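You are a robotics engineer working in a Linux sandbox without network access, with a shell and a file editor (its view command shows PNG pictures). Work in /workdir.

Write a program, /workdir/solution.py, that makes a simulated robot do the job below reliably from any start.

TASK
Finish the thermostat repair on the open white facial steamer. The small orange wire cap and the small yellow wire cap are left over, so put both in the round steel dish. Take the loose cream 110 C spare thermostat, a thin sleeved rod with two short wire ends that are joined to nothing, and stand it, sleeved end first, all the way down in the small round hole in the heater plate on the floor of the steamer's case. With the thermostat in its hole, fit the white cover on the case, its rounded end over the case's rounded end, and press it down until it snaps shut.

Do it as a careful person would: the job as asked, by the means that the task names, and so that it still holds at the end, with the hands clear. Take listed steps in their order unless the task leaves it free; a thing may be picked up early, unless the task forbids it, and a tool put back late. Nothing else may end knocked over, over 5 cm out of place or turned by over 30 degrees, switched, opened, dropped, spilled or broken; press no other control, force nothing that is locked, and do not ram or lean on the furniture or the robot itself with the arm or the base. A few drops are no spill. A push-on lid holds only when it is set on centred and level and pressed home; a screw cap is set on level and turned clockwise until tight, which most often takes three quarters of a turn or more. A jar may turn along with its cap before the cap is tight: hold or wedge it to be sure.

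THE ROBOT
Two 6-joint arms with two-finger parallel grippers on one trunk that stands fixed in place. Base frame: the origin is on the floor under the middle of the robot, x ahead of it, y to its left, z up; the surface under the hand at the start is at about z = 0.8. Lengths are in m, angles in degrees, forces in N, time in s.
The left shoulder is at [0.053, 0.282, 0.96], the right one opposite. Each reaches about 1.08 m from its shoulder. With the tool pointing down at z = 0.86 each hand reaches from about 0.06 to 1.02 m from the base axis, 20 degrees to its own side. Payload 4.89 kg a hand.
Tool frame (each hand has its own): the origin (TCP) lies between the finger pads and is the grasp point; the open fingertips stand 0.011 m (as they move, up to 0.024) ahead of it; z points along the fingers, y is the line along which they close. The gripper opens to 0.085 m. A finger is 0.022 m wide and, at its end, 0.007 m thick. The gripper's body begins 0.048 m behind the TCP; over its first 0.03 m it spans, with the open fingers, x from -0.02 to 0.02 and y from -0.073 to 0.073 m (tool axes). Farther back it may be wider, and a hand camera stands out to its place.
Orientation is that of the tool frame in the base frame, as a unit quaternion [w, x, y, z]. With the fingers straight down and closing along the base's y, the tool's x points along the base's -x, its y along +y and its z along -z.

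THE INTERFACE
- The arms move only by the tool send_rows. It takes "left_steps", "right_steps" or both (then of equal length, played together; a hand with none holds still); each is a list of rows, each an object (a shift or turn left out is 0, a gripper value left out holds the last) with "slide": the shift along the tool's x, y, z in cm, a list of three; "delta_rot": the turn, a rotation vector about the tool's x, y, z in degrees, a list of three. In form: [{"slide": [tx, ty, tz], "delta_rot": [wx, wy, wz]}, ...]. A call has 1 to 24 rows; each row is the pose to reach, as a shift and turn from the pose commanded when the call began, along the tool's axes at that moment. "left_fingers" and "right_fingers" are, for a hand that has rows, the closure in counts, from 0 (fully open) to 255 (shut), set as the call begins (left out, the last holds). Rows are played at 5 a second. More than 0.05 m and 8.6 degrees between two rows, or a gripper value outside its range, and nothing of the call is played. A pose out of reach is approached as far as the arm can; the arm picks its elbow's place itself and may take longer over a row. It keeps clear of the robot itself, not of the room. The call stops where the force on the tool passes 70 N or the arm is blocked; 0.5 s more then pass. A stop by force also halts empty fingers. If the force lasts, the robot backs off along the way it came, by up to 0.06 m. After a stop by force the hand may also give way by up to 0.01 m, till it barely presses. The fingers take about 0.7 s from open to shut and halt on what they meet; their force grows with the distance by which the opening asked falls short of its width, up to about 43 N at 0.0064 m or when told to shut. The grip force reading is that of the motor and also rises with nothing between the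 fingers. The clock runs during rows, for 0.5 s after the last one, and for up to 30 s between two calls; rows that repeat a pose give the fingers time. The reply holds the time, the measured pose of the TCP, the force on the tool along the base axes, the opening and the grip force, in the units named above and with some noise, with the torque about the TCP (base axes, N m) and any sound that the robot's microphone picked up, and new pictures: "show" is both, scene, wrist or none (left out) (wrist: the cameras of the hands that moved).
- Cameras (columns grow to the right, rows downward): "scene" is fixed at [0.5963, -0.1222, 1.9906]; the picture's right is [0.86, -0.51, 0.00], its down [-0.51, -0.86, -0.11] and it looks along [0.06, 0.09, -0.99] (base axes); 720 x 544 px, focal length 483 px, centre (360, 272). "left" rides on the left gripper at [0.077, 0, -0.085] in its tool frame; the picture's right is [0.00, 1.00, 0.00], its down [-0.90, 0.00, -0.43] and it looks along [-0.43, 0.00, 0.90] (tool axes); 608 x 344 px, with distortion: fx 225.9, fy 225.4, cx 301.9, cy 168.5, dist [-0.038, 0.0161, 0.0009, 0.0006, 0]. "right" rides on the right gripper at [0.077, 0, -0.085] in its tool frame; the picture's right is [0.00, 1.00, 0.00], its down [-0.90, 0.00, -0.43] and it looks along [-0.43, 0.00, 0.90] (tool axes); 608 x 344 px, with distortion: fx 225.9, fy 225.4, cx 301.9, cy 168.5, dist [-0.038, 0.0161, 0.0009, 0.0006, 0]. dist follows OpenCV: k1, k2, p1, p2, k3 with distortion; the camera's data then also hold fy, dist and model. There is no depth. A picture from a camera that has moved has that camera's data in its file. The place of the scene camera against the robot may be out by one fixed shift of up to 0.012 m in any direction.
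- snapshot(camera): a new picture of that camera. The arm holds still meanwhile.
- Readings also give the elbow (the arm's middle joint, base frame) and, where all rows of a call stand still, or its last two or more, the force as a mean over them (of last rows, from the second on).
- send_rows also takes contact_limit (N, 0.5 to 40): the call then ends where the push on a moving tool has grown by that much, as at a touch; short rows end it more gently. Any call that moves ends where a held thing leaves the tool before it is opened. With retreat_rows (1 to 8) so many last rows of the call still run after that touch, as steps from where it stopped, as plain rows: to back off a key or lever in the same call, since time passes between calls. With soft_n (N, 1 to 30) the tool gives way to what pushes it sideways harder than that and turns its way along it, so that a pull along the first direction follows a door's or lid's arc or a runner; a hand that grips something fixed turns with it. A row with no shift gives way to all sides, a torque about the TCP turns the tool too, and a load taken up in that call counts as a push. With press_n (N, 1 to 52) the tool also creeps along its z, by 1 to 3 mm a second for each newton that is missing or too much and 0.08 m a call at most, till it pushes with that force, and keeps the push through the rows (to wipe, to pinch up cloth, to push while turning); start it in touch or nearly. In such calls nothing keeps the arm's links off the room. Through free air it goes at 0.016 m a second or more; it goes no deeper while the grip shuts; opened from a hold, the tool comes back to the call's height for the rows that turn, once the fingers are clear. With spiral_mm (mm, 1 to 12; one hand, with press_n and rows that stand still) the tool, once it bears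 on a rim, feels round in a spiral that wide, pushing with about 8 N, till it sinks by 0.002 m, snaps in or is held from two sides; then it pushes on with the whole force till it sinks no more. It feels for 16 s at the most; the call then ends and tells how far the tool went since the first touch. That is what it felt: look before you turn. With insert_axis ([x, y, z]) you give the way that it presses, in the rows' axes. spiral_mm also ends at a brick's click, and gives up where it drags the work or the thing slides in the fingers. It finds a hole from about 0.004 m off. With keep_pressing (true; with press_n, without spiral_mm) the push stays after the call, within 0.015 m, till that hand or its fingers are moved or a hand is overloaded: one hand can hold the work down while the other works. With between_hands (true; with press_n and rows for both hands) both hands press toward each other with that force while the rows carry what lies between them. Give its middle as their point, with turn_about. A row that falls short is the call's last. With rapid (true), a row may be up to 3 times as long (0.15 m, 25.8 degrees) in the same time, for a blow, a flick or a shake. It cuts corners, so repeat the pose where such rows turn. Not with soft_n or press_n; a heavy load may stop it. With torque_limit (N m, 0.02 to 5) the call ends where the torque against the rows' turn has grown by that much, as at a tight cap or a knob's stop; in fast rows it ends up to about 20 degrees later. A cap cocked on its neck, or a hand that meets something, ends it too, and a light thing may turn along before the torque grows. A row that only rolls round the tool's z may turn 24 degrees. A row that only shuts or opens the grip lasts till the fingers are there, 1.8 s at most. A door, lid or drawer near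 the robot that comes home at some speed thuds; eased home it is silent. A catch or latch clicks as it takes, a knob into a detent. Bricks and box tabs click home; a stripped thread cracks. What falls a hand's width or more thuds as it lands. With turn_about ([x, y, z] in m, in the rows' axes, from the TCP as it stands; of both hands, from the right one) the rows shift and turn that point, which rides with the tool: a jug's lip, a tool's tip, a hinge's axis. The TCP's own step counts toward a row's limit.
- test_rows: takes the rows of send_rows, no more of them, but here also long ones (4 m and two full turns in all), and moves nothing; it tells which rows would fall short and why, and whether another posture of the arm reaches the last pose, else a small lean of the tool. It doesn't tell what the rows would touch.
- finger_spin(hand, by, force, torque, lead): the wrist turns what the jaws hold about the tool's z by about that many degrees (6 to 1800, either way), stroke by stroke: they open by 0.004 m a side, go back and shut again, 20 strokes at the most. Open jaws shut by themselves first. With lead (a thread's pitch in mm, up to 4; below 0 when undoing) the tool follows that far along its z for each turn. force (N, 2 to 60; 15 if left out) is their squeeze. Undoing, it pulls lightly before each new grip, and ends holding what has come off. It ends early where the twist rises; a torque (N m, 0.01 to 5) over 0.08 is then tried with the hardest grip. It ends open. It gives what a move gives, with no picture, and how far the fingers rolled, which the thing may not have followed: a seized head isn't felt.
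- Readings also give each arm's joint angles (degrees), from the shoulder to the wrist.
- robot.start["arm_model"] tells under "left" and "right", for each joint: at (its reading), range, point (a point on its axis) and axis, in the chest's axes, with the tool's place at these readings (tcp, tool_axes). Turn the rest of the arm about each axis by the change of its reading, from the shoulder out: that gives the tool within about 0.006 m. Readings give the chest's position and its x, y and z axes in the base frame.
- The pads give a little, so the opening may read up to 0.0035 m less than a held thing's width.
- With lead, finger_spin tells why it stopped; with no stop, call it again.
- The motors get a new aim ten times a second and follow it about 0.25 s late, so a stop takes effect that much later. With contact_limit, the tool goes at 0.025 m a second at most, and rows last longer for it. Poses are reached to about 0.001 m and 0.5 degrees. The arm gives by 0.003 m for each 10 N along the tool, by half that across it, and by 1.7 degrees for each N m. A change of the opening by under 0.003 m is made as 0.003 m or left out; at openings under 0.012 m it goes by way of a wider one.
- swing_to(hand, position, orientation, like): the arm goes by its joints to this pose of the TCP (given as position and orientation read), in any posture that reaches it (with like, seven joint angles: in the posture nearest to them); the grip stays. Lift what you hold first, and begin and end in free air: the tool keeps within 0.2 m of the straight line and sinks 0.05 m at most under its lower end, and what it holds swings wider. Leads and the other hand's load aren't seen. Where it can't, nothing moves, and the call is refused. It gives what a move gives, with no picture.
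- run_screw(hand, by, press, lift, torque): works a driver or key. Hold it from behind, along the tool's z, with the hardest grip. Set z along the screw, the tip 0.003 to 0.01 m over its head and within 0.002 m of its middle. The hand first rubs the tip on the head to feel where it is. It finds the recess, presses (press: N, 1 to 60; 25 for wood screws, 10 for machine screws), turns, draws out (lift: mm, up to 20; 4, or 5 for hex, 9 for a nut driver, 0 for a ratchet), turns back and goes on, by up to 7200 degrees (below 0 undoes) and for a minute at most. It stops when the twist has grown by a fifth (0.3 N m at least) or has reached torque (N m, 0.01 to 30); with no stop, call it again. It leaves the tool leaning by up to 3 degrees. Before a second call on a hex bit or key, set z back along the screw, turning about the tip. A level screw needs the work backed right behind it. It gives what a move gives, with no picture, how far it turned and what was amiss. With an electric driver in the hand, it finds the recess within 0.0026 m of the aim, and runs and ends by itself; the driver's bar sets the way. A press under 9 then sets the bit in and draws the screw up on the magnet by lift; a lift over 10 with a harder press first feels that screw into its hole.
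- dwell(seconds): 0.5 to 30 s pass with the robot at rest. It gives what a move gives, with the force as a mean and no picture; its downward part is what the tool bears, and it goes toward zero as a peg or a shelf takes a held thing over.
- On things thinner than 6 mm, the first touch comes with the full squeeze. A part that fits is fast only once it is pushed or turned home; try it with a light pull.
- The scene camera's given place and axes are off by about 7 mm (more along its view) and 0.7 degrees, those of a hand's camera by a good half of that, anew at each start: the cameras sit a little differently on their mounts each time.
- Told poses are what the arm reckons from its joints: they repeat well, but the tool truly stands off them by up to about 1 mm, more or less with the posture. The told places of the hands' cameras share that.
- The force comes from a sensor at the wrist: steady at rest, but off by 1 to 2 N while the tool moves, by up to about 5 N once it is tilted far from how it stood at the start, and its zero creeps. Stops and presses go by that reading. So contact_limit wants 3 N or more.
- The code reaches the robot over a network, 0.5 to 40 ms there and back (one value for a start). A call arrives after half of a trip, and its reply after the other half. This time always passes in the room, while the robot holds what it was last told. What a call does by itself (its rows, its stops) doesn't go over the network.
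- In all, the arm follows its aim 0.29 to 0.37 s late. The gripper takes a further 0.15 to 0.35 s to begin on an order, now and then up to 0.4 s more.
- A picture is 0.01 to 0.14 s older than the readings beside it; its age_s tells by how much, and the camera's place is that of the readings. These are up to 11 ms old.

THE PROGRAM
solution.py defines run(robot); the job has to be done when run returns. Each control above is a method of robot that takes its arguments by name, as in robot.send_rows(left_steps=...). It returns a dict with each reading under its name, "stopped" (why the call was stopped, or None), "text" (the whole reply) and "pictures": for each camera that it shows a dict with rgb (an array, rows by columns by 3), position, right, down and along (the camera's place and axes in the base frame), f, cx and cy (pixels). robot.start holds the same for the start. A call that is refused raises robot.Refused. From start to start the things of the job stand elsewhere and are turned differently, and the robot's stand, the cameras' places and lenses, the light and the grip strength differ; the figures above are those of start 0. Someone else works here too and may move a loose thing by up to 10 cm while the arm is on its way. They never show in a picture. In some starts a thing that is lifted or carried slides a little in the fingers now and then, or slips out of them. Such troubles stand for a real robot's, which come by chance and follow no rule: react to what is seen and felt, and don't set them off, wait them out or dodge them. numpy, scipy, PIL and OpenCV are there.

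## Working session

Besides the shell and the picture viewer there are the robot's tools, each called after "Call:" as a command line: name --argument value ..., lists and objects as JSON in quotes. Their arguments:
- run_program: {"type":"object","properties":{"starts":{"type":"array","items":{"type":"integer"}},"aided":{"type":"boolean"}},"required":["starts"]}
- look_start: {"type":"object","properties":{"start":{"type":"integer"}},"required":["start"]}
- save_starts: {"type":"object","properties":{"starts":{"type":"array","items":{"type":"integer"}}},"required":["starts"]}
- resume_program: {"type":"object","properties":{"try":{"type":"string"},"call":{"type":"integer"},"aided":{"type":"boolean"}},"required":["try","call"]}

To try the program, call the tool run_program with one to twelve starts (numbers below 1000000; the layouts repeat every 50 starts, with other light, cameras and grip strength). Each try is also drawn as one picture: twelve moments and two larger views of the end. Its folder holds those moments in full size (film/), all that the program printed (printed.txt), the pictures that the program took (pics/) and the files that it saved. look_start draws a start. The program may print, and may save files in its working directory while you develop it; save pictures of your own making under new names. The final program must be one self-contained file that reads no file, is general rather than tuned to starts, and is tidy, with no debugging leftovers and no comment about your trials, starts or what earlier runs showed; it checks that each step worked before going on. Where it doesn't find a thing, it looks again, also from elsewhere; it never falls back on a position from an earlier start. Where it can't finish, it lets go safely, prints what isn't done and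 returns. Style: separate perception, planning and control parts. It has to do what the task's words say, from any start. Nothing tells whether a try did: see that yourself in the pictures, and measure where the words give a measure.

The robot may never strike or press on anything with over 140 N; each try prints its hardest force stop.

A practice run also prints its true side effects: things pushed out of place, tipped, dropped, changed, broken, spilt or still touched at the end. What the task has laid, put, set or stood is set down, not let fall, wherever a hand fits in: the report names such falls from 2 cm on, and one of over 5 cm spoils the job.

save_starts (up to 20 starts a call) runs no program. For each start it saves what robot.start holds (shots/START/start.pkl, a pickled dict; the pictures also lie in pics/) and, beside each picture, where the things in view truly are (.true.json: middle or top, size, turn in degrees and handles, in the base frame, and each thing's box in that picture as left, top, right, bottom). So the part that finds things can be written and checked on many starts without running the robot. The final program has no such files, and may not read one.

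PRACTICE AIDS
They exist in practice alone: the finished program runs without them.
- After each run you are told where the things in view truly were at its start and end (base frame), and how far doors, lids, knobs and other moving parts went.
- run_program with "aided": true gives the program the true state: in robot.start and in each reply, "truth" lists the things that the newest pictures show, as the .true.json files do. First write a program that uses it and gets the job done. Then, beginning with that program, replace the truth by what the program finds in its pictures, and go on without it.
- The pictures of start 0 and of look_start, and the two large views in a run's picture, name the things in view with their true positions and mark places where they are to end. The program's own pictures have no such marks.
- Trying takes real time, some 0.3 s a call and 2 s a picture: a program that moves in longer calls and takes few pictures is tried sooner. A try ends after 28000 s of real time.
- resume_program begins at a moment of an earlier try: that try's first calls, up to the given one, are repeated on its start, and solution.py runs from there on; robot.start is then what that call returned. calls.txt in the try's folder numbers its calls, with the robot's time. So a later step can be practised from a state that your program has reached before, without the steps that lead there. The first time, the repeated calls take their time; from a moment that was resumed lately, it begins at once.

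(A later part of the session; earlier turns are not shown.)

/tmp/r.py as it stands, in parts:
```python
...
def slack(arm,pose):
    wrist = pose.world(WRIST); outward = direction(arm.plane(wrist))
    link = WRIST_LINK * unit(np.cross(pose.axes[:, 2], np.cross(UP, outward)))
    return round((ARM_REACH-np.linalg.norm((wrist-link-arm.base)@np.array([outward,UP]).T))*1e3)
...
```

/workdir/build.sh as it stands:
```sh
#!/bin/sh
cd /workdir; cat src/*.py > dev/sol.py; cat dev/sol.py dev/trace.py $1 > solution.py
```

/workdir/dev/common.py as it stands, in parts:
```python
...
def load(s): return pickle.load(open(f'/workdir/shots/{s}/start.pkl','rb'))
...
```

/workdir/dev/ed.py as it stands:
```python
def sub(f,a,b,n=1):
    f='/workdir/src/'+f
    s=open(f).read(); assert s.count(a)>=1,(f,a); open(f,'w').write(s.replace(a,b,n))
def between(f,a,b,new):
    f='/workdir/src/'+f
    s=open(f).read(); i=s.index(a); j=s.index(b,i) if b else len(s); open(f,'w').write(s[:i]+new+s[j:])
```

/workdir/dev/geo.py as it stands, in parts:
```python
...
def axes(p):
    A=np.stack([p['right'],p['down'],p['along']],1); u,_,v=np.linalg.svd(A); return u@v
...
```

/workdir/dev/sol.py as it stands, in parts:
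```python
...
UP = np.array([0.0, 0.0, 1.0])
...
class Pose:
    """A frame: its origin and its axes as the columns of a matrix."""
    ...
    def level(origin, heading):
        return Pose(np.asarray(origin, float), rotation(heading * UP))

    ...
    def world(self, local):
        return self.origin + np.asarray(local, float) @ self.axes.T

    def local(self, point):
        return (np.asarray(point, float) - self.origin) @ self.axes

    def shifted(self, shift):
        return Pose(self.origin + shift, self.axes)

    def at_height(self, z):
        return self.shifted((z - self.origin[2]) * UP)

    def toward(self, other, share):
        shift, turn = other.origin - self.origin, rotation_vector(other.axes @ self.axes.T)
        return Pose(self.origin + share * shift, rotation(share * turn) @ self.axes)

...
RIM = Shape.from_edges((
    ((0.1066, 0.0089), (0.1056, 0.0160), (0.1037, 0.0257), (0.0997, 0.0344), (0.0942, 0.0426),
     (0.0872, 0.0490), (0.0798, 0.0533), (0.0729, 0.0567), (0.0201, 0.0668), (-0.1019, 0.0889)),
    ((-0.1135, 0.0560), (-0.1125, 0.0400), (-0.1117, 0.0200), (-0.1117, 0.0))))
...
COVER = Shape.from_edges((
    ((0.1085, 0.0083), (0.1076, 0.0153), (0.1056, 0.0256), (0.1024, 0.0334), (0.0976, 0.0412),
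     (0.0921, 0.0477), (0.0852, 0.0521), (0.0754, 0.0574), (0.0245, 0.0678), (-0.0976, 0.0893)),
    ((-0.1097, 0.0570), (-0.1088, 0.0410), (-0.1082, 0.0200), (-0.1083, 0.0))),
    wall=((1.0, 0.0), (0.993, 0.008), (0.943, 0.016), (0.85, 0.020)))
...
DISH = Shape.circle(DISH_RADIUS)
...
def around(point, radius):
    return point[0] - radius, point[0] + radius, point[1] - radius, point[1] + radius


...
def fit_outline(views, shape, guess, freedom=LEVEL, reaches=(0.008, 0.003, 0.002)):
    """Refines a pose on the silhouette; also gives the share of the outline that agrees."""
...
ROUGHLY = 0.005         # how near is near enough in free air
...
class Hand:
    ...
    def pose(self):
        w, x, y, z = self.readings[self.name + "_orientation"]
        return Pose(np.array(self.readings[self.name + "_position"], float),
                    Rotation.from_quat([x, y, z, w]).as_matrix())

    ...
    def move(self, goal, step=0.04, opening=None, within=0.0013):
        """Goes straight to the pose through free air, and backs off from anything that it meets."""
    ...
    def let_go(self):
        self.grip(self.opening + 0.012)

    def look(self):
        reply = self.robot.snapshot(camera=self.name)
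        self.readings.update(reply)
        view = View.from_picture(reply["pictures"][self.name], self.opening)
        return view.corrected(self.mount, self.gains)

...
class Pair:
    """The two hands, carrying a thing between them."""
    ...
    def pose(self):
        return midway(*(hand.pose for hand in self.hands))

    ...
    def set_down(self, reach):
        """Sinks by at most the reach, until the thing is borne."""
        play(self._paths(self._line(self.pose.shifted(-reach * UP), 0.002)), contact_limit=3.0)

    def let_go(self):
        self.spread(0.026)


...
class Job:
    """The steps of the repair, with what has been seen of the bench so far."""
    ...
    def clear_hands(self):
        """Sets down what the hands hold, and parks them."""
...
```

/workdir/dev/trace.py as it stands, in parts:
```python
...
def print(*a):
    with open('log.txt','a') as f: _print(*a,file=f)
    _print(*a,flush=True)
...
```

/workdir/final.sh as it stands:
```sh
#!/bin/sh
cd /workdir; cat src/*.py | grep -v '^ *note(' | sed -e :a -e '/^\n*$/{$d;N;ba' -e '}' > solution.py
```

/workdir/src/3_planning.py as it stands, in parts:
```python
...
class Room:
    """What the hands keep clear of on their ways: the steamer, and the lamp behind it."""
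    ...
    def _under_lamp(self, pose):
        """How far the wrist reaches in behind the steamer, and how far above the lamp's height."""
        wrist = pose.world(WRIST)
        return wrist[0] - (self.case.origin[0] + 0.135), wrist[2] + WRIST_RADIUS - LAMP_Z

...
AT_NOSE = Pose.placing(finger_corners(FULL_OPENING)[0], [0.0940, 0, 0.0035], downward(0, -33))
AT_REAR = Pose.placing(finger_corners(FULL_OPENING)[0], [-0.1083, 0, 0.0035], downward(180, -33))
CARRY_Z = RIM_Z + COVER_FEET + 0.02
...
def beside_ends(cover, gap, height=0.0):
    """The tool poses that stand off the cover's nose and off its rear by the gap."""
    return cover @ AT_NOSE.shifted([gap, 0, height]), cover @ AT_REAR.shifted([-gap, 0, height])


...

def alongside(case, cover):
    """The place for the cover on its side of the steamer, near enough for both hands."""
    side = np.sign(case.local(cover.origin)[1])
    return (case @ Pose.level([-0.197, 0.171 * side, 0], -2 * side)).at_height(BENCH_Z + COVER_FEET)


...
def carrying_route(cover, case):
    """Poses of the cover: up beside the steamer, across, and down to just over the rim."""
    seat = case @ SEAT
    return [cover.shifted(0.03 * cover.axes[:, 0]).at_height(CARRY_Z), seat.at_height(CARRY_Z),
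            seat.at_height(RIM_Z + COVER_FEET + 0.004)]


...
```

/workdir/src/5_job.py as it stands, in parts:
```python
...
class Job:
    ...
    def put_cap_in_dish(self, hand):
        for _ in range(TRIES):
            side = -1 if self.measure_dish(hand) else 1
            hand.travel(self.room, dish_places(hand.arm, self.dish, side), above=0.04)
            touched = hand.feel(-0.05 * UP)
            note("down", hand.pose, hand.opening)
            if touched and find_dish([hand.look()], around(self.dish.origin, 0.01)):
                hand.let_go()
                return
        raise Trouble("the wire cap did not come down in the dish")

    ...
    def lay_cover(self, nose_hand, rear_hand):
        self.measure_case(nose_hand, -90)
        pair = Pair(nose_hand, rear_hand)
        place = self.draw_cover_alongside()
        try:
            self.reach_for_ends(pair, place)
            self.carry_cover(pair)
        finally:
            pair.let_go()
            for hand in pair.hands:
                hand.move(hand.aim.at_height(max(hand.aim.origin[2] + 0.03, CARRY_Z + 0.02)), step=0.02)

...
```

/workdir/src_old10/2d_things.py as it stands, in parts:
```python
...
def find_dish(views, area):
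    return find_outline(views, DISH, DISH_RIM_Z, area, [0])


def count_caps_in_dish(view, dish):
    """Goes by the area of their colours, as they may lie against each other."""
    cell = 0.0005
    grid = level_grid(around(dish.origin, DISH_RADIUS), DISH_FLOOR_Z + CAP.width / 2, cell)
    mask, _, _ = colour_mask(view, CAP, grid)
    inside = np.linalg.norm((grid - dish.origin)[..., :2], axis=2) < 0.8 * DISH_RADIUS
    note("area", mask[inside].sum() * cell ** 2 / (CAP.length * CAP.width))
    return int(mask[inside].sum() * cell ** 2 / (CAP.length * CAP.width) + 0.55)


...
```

```bash
cd /workdir && python3 - <<'EOF'
exec(open('dev/ed.py').read())
sub('2d_things.py','''def count_caps_in_dish(view, dish):''','''def dish_is_still_there(view, dish):
    return fit_outline([view], DISH, dish, reaches=(0.003, 0.002))[1] > 0.65


def count_caps_in_dish(view, dish):''')
sub('5_job.py','find_dish([hand.look()], around(self.dish.origin, 0.01))','dish_is_still_there(hand.look(), self.dish)')
sub('3_planning.py','cover.shifted(0.03 * cover.axes[:, 0]).at_height(CARRY_Z)','cover.shifted(0.06 * cover.axes[:, 0]).at_height(CARRY_Z)')
sub('3_planning.py','''def alongside(case, cover):''','''def withdrawn(pose):
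    """The tool pose that is up and back from one at an end of the cover, clear of the steamer."""
    rise = max(0.03, CARRY_Z + 0.02 - pose.origin[2])
    return pose.shifted(rise * (UP - 0.7 * pose.axes[:, 2] * [1, 1, 0]))


def alongside(case, cover):''')
sub('5_job.py','hand.move(hand.aim.at_height(max(hand.aim.origin[2] + 0.03, CARRY_Z + 0.02)), step=0.02)','hand.move(withdrawn(hand.aim), step=0.02, within=ROUGHLY)')
EOF
./build.sh; cat >> /tmp/r.py <<'EOF'
print('----')
case=Pose.level([0.6949,-0.0567,0.945],90); place=alongside(case,Pose.level([0.9,-0.47,0.809],98)); room=Room(case)
up=place.shifted(0.02*UP); top=carrying_route(up,case)[0]
print([slack(L,up.toward(top,t)@AT_NOSE) for t in np.linspace(0,1,6)])
n,r=beside_ends(place,0.013)
print([slack(L,n.toward(withdrawn(n),t)) for t in np.linspace(0,1,6)],withdrawn(r).origin,room._under_lamp(withdrawn(r)),room._under_lamp(top@AT_REAR),room._under_lamp(withdrawn(n)))
for t in np.linspace(0,1,8):
    c=up.toward(top,t); p=case.local(c.world(COVER.points))
    print(round(t,2),p[0,2].round(3),np.linalg.norm(p[:,None,:2]-np.vstack([RIM.points[:,:2],[[-0.104,0.089],[-0.104,-0.089]]])[None],axis=2).min().round(4),end=' | ')
EOF
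python3 /tmp/r.py | sed -n '/----/,$p'; grep -n "lamp" shots/48/pics/*true.json | head -3; python3 - <<'EOF'
import json,glob
for f in glob.glob('/workdir/shots/48/**/*.true.json',recursive=True):
    d=json.load(open(f)); d=d if isinstance(d,list) else d.get('things',d)
    for t in d:
        if 'lamp' in t['name'] and 'lead' not in t['name'] or 'solder' in t['name']: print(f[-20:],t['name'],t.get('centre'),t.get('size'))
EOF
```

```text
----
[8, 12, 14, 15, 15, 13]
[16, 20, 23, 23, 22, 19] [ 0.873  -0.4581  0.994 ] (np.float64(0.047736084953987956), np.float64(0.05195827744279269)) (np.float64(0.0428165366149158), np.float64(0.03869262430502696)) (np.float64(0.024762977848857615), np.float64(0.05195827744279269))
0.0 -0.116 0.0285 | 0.14 -0.095 0.0244 | 0.29 -0.075 0.0215 | 0.43 -0.054 0.0198 | 0.57 -0.033 0.0181 | 0.71 -0.012 0.0164 | 0.86 0.008 0.0147 | 1.0 0.029 0.013 | shots/48/pics/000_left.true.json:1:{"time_s": 0.0, "things": [{"name": "wire cap", "centre": [0.944, 0.266, 0.81], "size": [0.01, 0.01, 0.032], "yaw": 96.0, "tilt": 90, "foot_top_z": [0.805, 0.815], "box": [338, 251, 342, 261]}, {"name": "steel parts dish", "centre": [0.424, 0.23, 0.821], "size": [0.15, 0.146, 0.042], "yaw": 89.0, "tilt": 0, "foot_top_z": [0.8, 0.842], "box": [299, -8, 391, 88]}, {"name": "wire cap", "centre": [0.952, 0.227, 0.81], "size": [0.01, 0.01, 0.032], "yaw": 79.0, "tilt": 90, "foot_top_z": [0.805, 0.815], "box": [323, 253, 328, 264]}, {"name": "spare thermostat", "centre": [0.451, -0.2, 0.804], "size": [0.007, 0.007, 0.062], "yaw": 90.0, "tilt": 90, "foot_top_z": [0.8, 0.807], "box": [101, 40, 117, 77]}, {"name": "facial steamer", "centre": [0.695, -0.058, 0.875], "size": [0.224, 0.181, 0.14], "yaw": -90.0, "tilt": 0, "foot_top_z": [0.805, 0.945], "box": [93, 146, 258, 250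]}, {"name": "steam nozzle", "centre": [0.695, -0.3, 0.87], "handles": [[0.695, -0.366, 0.903]], "moves": "turns", "axis": [0.0, -1.0, 0.0], "pivot": [0.695, -0.24, 0.867], "now": 0.0, "shut_open": [0.0, 90.0], "box": [14, 175, 108, 207]}, {"name": "white switch lead", "centre": [0.655, 0.013, 0.9], "corners": [[0.674, 0.033, 0.897], [0.674, 0.033, 0.897], [0.639, -0.01, 0.895], [0.639, -0.01, 0.895]], "top_z": 0.904}, {"name": "steamer power switch", "centre": [0.592, -0.019, 0.884], "handles": [[0.588, -0.019, 0.882]], "moves": "turns", "axis": [0.0, 1.0, 0.0], "pivot": [0.603, -0.019, 0.889], "now": -25.0, "shut_open": [-25.0, 25.0], "box": [199, 139, 204, 150]}, {"name": "white lamp lead", "centre": [0.669, 0.026, 0.881], "corners": [[0.676, 0.025, 0.895], [0.676, 0.033, 0.86], [0.662, 0.024, 0.885], [0.665, 0.021, 0.893]], "top_z": 0.897}, {"name": "red wire", "centre": [0.696, -0.01, 0.884], "corners": [[0.718, 0.014, 0.887], [0.692, 0.033, 0.859], [0.669, -0.046, 0.883], [0.69, -0.051, 0.882]], "top_z": 0.896, "box": [192, 182, 232, 207]}, {"name": "heat knob", "centre": [0.595, -0.074, 0.889], "moves": "turns", "axis": [1.0, 0.0, 0.0], "pivot": [0.604, -0.074, 0.889], "now": 35.0, "shut_open": [-35.0, 35.0], "box": [161, 141, 179, 155]}, {"name": "blue wire", "centre": [0.711, 0.014, 0.871], "corners": [[0.723, -0.008, 0.866], [0.694, 0.027, 0.863], [0.692, 0.026, 0.859], [0.723, -0.008, 0.866]], "top_z": 0.877}, {"name": "brown wire", "centre": [0.669, 0.005, 0.851], "corners": [[0.687, 0.013, 0.86], [0.66, 0.015, 0.85], [0.658, 0.004, 0.842], [0.666, -0.02, 0.842]], "top_z": 0.863}, {"name": "red wire splice", "centre": [0.705, -0.048, 0.882], "size": [0.007, 0.004, 0.03], "yaw": 106.0, "tilt": 90, "foot_top_z": [0.88, 0.884], "box": [193, 191, 202, 204]}, {"name":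 "heater wire", "centre": [0.712, -0.002, 0.857], "corners": [[0.731, -0.025, 0.852], [0.692, 0.021, 0.857], [0.692, 0.021, 0.857], [0.731, -0.025, 0.852]], "top_z": 0.861}, {"name": "thermostat lead", "centre": [0.649, -0.03, 0.842], "corners": [[0.661, -0.017, 0.842], [0.651, -0.01, 0.841], [0.645, -0.062, 0.844], [0.645, -0.062, 0.844]], "top_z": 0.844}]}
shots/48/pics/000_right.true.json:1:{"time_s": 0.0, "things": [{"name": "wire cap", "centre": [0.944, 0.266, 0.81], "size": [0.01, 0.01, 0.032], "yaw": 96.0, "tilt": 90, "foot_top_z": [0.805, 0.815], "box": [527, 236, 535, 247]}, {"name": "steel parts dish", "centre": [0.424, 0.23, 0.821], "size": [0.15, 0.146, 0.042], "yaw": 89.0, "tilt": 0, "foot_top_z": [0.8, 0.842], "box": [604, -12, 622, 42]}, {"name": "wire cap", "centre": [0.952, 0.227, 0.81], "size": [0.01, 0.01, 0.032], "yaw": 79.0, "tilt": 90, "foot_top_z": [0.805, 0.815], "box": [509, 239, 519, 249]}, {"name": "spare thermostat", "centre": [0.451, -0.2, 0.804], "size": [0.007, 0.007, 0.062], "yaw": 90.0, "tilt": 90, "foot_top_z": [0.8, 0.807], "box": [376, -1, 384, 42]}, {"name": "facial steamer", "centre": [0.695, -0.058, 0.875], "size": [0.224, 0.181, 0.14], "yaw": -90.0, "tilt": 0, "foot_top_z": [0.805, 0.945], "box": [394, 117, 547, 226]}, {"name": "steam nozzle", "centre": [0.695, -0.3, 0.87], "handles": [[0.695, -0.366, 0.903]], "moves": "turns", "axis": [0.0, -1.0, 0.0], "pivot": [0.695, -0.24, 0.867], "now": 0.0, "shut_open": [0.0, 90.0], "box": [269, 151, 400, 184]}, {"name": "white switch lead", "centre": [0.655, 0.013, 0.9], "corners": [[0.674, 0.033, 0.897], [0.674, 0.033, 0.897], [0.639, -0.01, 0.895], [0.639, -0.01, 0.895]], "top_z": 0.904, "box": [491, 144, 513, 161]}, {"name": "steamer power switch", "centre": [0.592, -0.019, 0.884], "handles":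 [[0.588, -0.019, 0.882]], "moves": "turns", "axis": [0.0, 1.0, 0.0], "pivot": [0.603, -0.019, 0.889], "now": -25.0, "shut_open": [-25.0, 25.0], "box": [489, 107, 494, 119]}, {"name": "white lamp lead", "centre": [0.669, 0.026, 0.881], "corners": [[0.676, 0.025, 0.895], [0.676, 0.033, 0.86], [0.662, 0.024, 0.885], [0.665, 0.021, 0.893]], "top_z": 0.897, "box": [493, 151, 505, 162]}, {"name": "red wire", "centre": [0.696, -0.01, 0.884], "corners": [[0.718, 0.014, 0.887], [0.692, 0.033, 0.859], [0.669, -0.046, 0.883], [0.69, -0.051, 0.882]], "top_z": 0.896, "box": [455, 154, 493, 183]}, {"name": "heat knob", "centre": [0.595, -0.074, 0.889], "moves": "turns", "axis": [1.0, 0.0, 0.0], "pivot": [0.604, -0.074, 0.889], "now": 35.0, "shut_open": [-35.0, 35.0], "box": [449, 109, 470, 123]}, {"name": "blue wire", "centre": [0.711, 0.014, 0.871], "corners": [[0.723, -0.008, 0.866], [0.694, 0.027, 0.863], [0.692, 0.026, 0.859], [0.723, -0.008, 0.866]], "top_z": 0.877, "box": [468, 162, 490, 179]}, {"name": "brown wire", "centre": [0.669, 0.005, 0.851], "corners": [[0.687, 0.013, 0.86], [0.66, 0.015, 0.85], [0.658, 0.004, 0.842], [0.666, -0.02, 0.842]], "top_z": 0.863, "box": [462, 142, 485, 160]}, {"name": "red wire splice", "centre": [0.705, -0.048, 0.882], "size": [0.007, 0.004, 0.03], "yaw": 106.0, "tilt": 90, "foot_top_z": [0.88, 0.884], "box": [452, 165, 457, 180]}, {"name": "heater wire", "centre": [0.712, -0.002, 0.857], "corners": [[0.731, -0.025, 0.852], [0.692, 0.021, 0.857], [0.692, 0.021, 0.857], [0.731, -0.025, 0.852]], "top_z": 0.861, "box": [457, 161, 484, 176]}, {"name": "thermostat lead", "centre": [0.649, -0.03, 0.842], "corners": [[0.661, -0.017, 0.842], [0.651, -0.01, 0.841], [0.645, -0.062, 0.844], [0.645, -0.062, 0.844]], "top_z": 0.844, "box": [445, 136, 470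, 145]}]}
shots/48/pics/000_scene.true.json:1:{"time_s": 0.0, "things": [{"name": "wire cap", "centre": [0.944, 0.266, 0.81], "size": [0.01, 0.01, 0.032], "yaw": 96.0, "tilt": 90, "foot_top_z": [0.805, 0.815], "box": [321, 116, 329, 128]}, {"name": "steel parts dish", "centre": [0.424, 0.23, 0.821], "size": [0.15, 0.146, 0.042], "yaw": 89.0, "tilt": 0, "foot_top_z": [0.8, 0.842], "box": [175, 259, 239, 322]}, {"name": "wire cap", "centre": [0.952, 0.227, 0.81], "size": [0.01, 0.01, 0.032], "yaw": 79.0, "tilt": 90, "foot_top_z": [0.805, 0.815], "box": [334, 123, 345, 133]}, {"name": "spare thermostat", "centre": [0.451, -0.2, 0.804], "size": [0.007, 0.007, 0.062], "yaw": 90.0, "tilt": 90, "foot_top_z": [0.8, 0.807], "box": [354, 378, 370, 401]}, {"name": "facial steamer", "centre": [0.695, -0.058, 0.875], "size": [0.224, 0.181, 0.14], "yaw": -90.0, "tilt": 0, "foot_top_z": [0.805, 0.945], "box": [326, 216, 439, 317]}, {"name": "steam nozzle", "centre": [0.695, -0.3, 0.87], "handles": [[0.695, -0.366, 0.903]], "moves": "turns", "axis": [0.0, -1.0, 0.0], "pivot": [0.695, -0.24, 0.867], "now": 0.0, "shut_open": [0.0, 90.0], "box": [409, 286, 470, 328]}, {"name": "white switch lead", "centre": [0.655, 0.013, 0.9], "corners": [[0.674, 0.033, 0.897], [0.674, 0.033, 0.897], [0.639, -0.01, 0.895], [0.639, -0.01, 0.895]], "top_z": 0.904}, {"name": "steamer power switch", "centre": [0.592, -0.019, 0.884], "handles": [[0.588, -0.019, 0.882]], "moves": "turns", "axis": [0.0, 1.0, 0.0], "pivot": [0.603, -0.019, 0.889], "now": -25.0, "shut_open": [-25.0, 25.0]}, {"name": "white lamp lead", "centre": [0.669, 0.026, 0.881], "corners": [[0.676, 0.025, 0.895], [0.676, 0.033, 0.86], [0.662, 0.024, 0.885], [0.665, 0.021, 0.893]], "top_z": 0.897}, {"name": "red wire", "centre": [0.696, -0.01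, 0.884], "corners": [[0.718, 0.014, 0.887], [0.692, 0.033, 0.859], [0.669, -0.046, 0.883], [0.69, -0.051, 0.882]], "top_z": 0.896, "box": [345, 236, 370, 270]}, {"name": "heat knob", "centre": [0.595, -0.074, 0.889], "moves": "turns", "axis": [1.0, 0.0, 0.0], "pivot": [0.604, -0.074, 0.889], "now": 35.0, "shut_open": [-35.0, 35.0], "box": [348, 294, 361, 307]}, {"name": "blue wire", "centre": [0.711, 0.014, 0.871], "corners": [[0.723, -0.008, 0.866], [0.694, 0.027, 0.863], [0.692, 0.026, 0.859], [0.723, -0.008, 0.866]], "top_z": 0.877}, {"name": "brown wire", "centre": [0.669, 0.005, 0.851], "corners": [[0.687, 0.013, 0.86], [0.66, 0.015, 0.85], [0.658, 0.004, 0.842], [0.666, -0.02, 0.842]], "top_z": 0.863}, {"name": "red wire splice", "centre": [0.705, -0.048, 0.882], "size": [0.007, 0.004, 0.03], "yaw": 106.0, "tilt": 90, "foot_top_z": [0.88, 0.884], "box": [369, 251, 376, 263]}, {"name": "heater wire", "centre": [0.712, -0.002, 0.857], "corners": [[0.731, -0.025, 0.852], [0.692, 0.021, 0.857], [0.692, 0.021, 0.857], [0.731, -0.025, 0.852]], "top_z": 0.861}, {"name": "thermostat lead", "centre": [0.649, -0.03, 0.842], "corners": [[0.661, -0.017, 0.842], [0.651, -0.01, 0.841], [0.645, -0.062, 0.844], [0.645, -0.062, 0.844]], "top_z": 0.844}]}
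```

```bash
cd /workdir && cat > dev/wd.py <<'EOF'

QUIET=()
def run(robot):
    job=Job(robot); L,R=job.hands; pair=Pair(L,R)
    job.room=Room(Pose.level([0.6949,-0.0567,0.945],90.0))
    pair.set_down(0.025); pair.let_go()
    for hand in pair.hands:
        hand.move(withdrawn(hand.aim), step=0.02, within=ROUGHLY); print(hand.name,hand.pose.origin,hand.aim.origin,hand.readings[hand.name+'_ft_force'])
    job.clear_hands()
EOF
./build.sh dev/wd.py
python3 - <<'EOF'
import json,glob,collections
g=collections.defaultdict(list)
for s in range(50):
    d=json.load(open(f'/workdir/shots/{s}/pics/000_scene.true.json'))['things']
    c=[t['centre'] for t in d if t['name']=='facial steamer'][0]; k=[t['centre'] for t in d if 'dish' in t['name']]
    g[tuple(round(v,2) for v in c[:2])].append(s)
for k,v in sorted(g.items()): print(k,v)
EOF
```

```text
(0.65, -0.06) [3, 19, 25, 26, 28, 31, 34, 41, 45, 49]
(0.65, -0.01) [0, 1, 2, 6, 7, 8, 9, 10, 13, 15, 17, 20, 21, 23, 24, 27, 30, 32, 33, 35, 36, 39, 40, 42, 43, 44, 46, 47]
(0.65, 0.04) [5, 12, 14, 18, 22, 29, 38]
(0.65, 0.09) [4]
(0.69, -0.06) [11, 16, 48]
(0.69, -0.01) [37]
```

Call:
resume_program --try "076_start448" --call 247 --aided false

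```text
start 448: the program ran to its end; ended at 381 s after 8 calls; force stops 0; side effects: none; picture: runs/077_start448/film.png
truly, at the start (base frame, m): wire cap middle [0.944, 0.266, 0.81], turned 96.0 degrees; steel parts dish middle [0.424, 0.23, 0.821], turned 89.0 degrees; wire cap middle [0.952, 0.227, 0.81], turned 79.0 degrees; spare thermostat middle [0.451, -0.2, 0.804], turned 90.0 degrees; heater hole top [0.723, -0.04, 0.819], turned -90.0 degrees; facial steamer middle [0.695, -0.058, 0.875], turned -90.0 degrees; steam nozzle middle [0.695, -0.3, 0.87], turned to 0.0 degrees (shut 0.0, open 90.0); heat knob middle [0.595, -0.074, 0.889], turned to 35.0 degrees (shut -35.0, open 35.0); steamer power switch middle [0.592, -0.019, 0.884], turned to -25.0 degrees (shut -25.0, open 25.0); wired thermostat middle [0.646, -0.082, 0.844], turned 177.0 degrees; thermostat lead middle [0.664, -0.054, 0.861]; fuse test button middle [0.644, 0.63, 0.831], slid to -0.0 (shut 0.0, open 0.002); red wire splice middle [0.705, -0.048, 0.882], turned 106.0 degrees; red wire middle [0.696, -0.01, 0.884]; thermostat lead middle [0.649, -0.03, 0.842]; steamer cord middle [0.593, 0.441, 0.807]
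truly, at the end (base frame, m): wire cap middle [0.421, 0.213, 0.819], turned 82.0 degrees; steel parts dish middle [0.424, 0.23, 0.821], turned 89.0 degrees; wire cap middle [0.424, 0.246, 0.819], turned 81.0 degrees; heater hole top [0.723, -0.04, 0.819], turned -90.0 degrees; facial steamer middle [0.695, -0.058, 0.875], turned -90.0 degrees; pliers middle [0.609, -0.568, 0.808], turned -15.0 degrees; steamer cord middle [0.593, 0.441, 0.807]; fuse test button middle [0.644, 0.63, 0.831], slid to -0.0 (shut 0.0, open 0.002)
truly, parts that move: steam nozzle turns from 0 (shut) to 90 (open) degrees: 0 at the start, 0 to 0 on the way, 0 at the end; heat knob turns from -35 (shut) to 35 (open) degrees: 35 at the start, 35 to 35 on the way, 35 at the end; steamer power switch turns from -25 (shut) to 25 (open) degrees: -25 at the start, -25 to -25 on the way, -25 at the end; fuse test button slides from 0 (shut) to 2 (open) mm: -0 at the start, -0 to -0 on the way, -0 at the end; breaker test button slides from 0 (shut) to 2 (open) mm: -0 at the start, -0 to -0 on the way, -0 at the end; outlet breaker turns from -25 (shut) to 25 (open) degrees: 25 at the start, 25 to 25 on the way, 25 at the end; soldering station dial turns from 0 (shut) to 270 (open) degrees: 0 at the start, 0 to 0 on the way, 0 at the end
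left [ 0.8618 -0.0691  0.9939] [ 0.8612 -0.0687  0.994 ] [-0.5, 1.2, -0.3]
right [ 0.8718 -0.4594  0.9944] [ 0.8722 -0.4591  0.994 ] [-1.5, -0.4, 0.9]
```

```bash
cd /workdir && ./final.sh && cp solution.py final_v3.py; awk 'length>105{print FILENAME": "FNR": "length}' solution.py; python3 - <<'EOF'
import ast,re,collections
s=open('/workdir/solution.py').read(); t=ast.parse(s)
names=[n.name for n in ast.walk(t) if isinstance(n,(ast.FunctionDef,ast.ClassDef))]+[x.id for n in t.body if isinstance(n,ast.Assign) for x in n.targets if isinstance(x,ast.Name)]
print([n for n in set(names) if len(re.findall(r'\b'+n+r'\b',s))<2])
EOF
```

```text
['run', '__matmul__']
```

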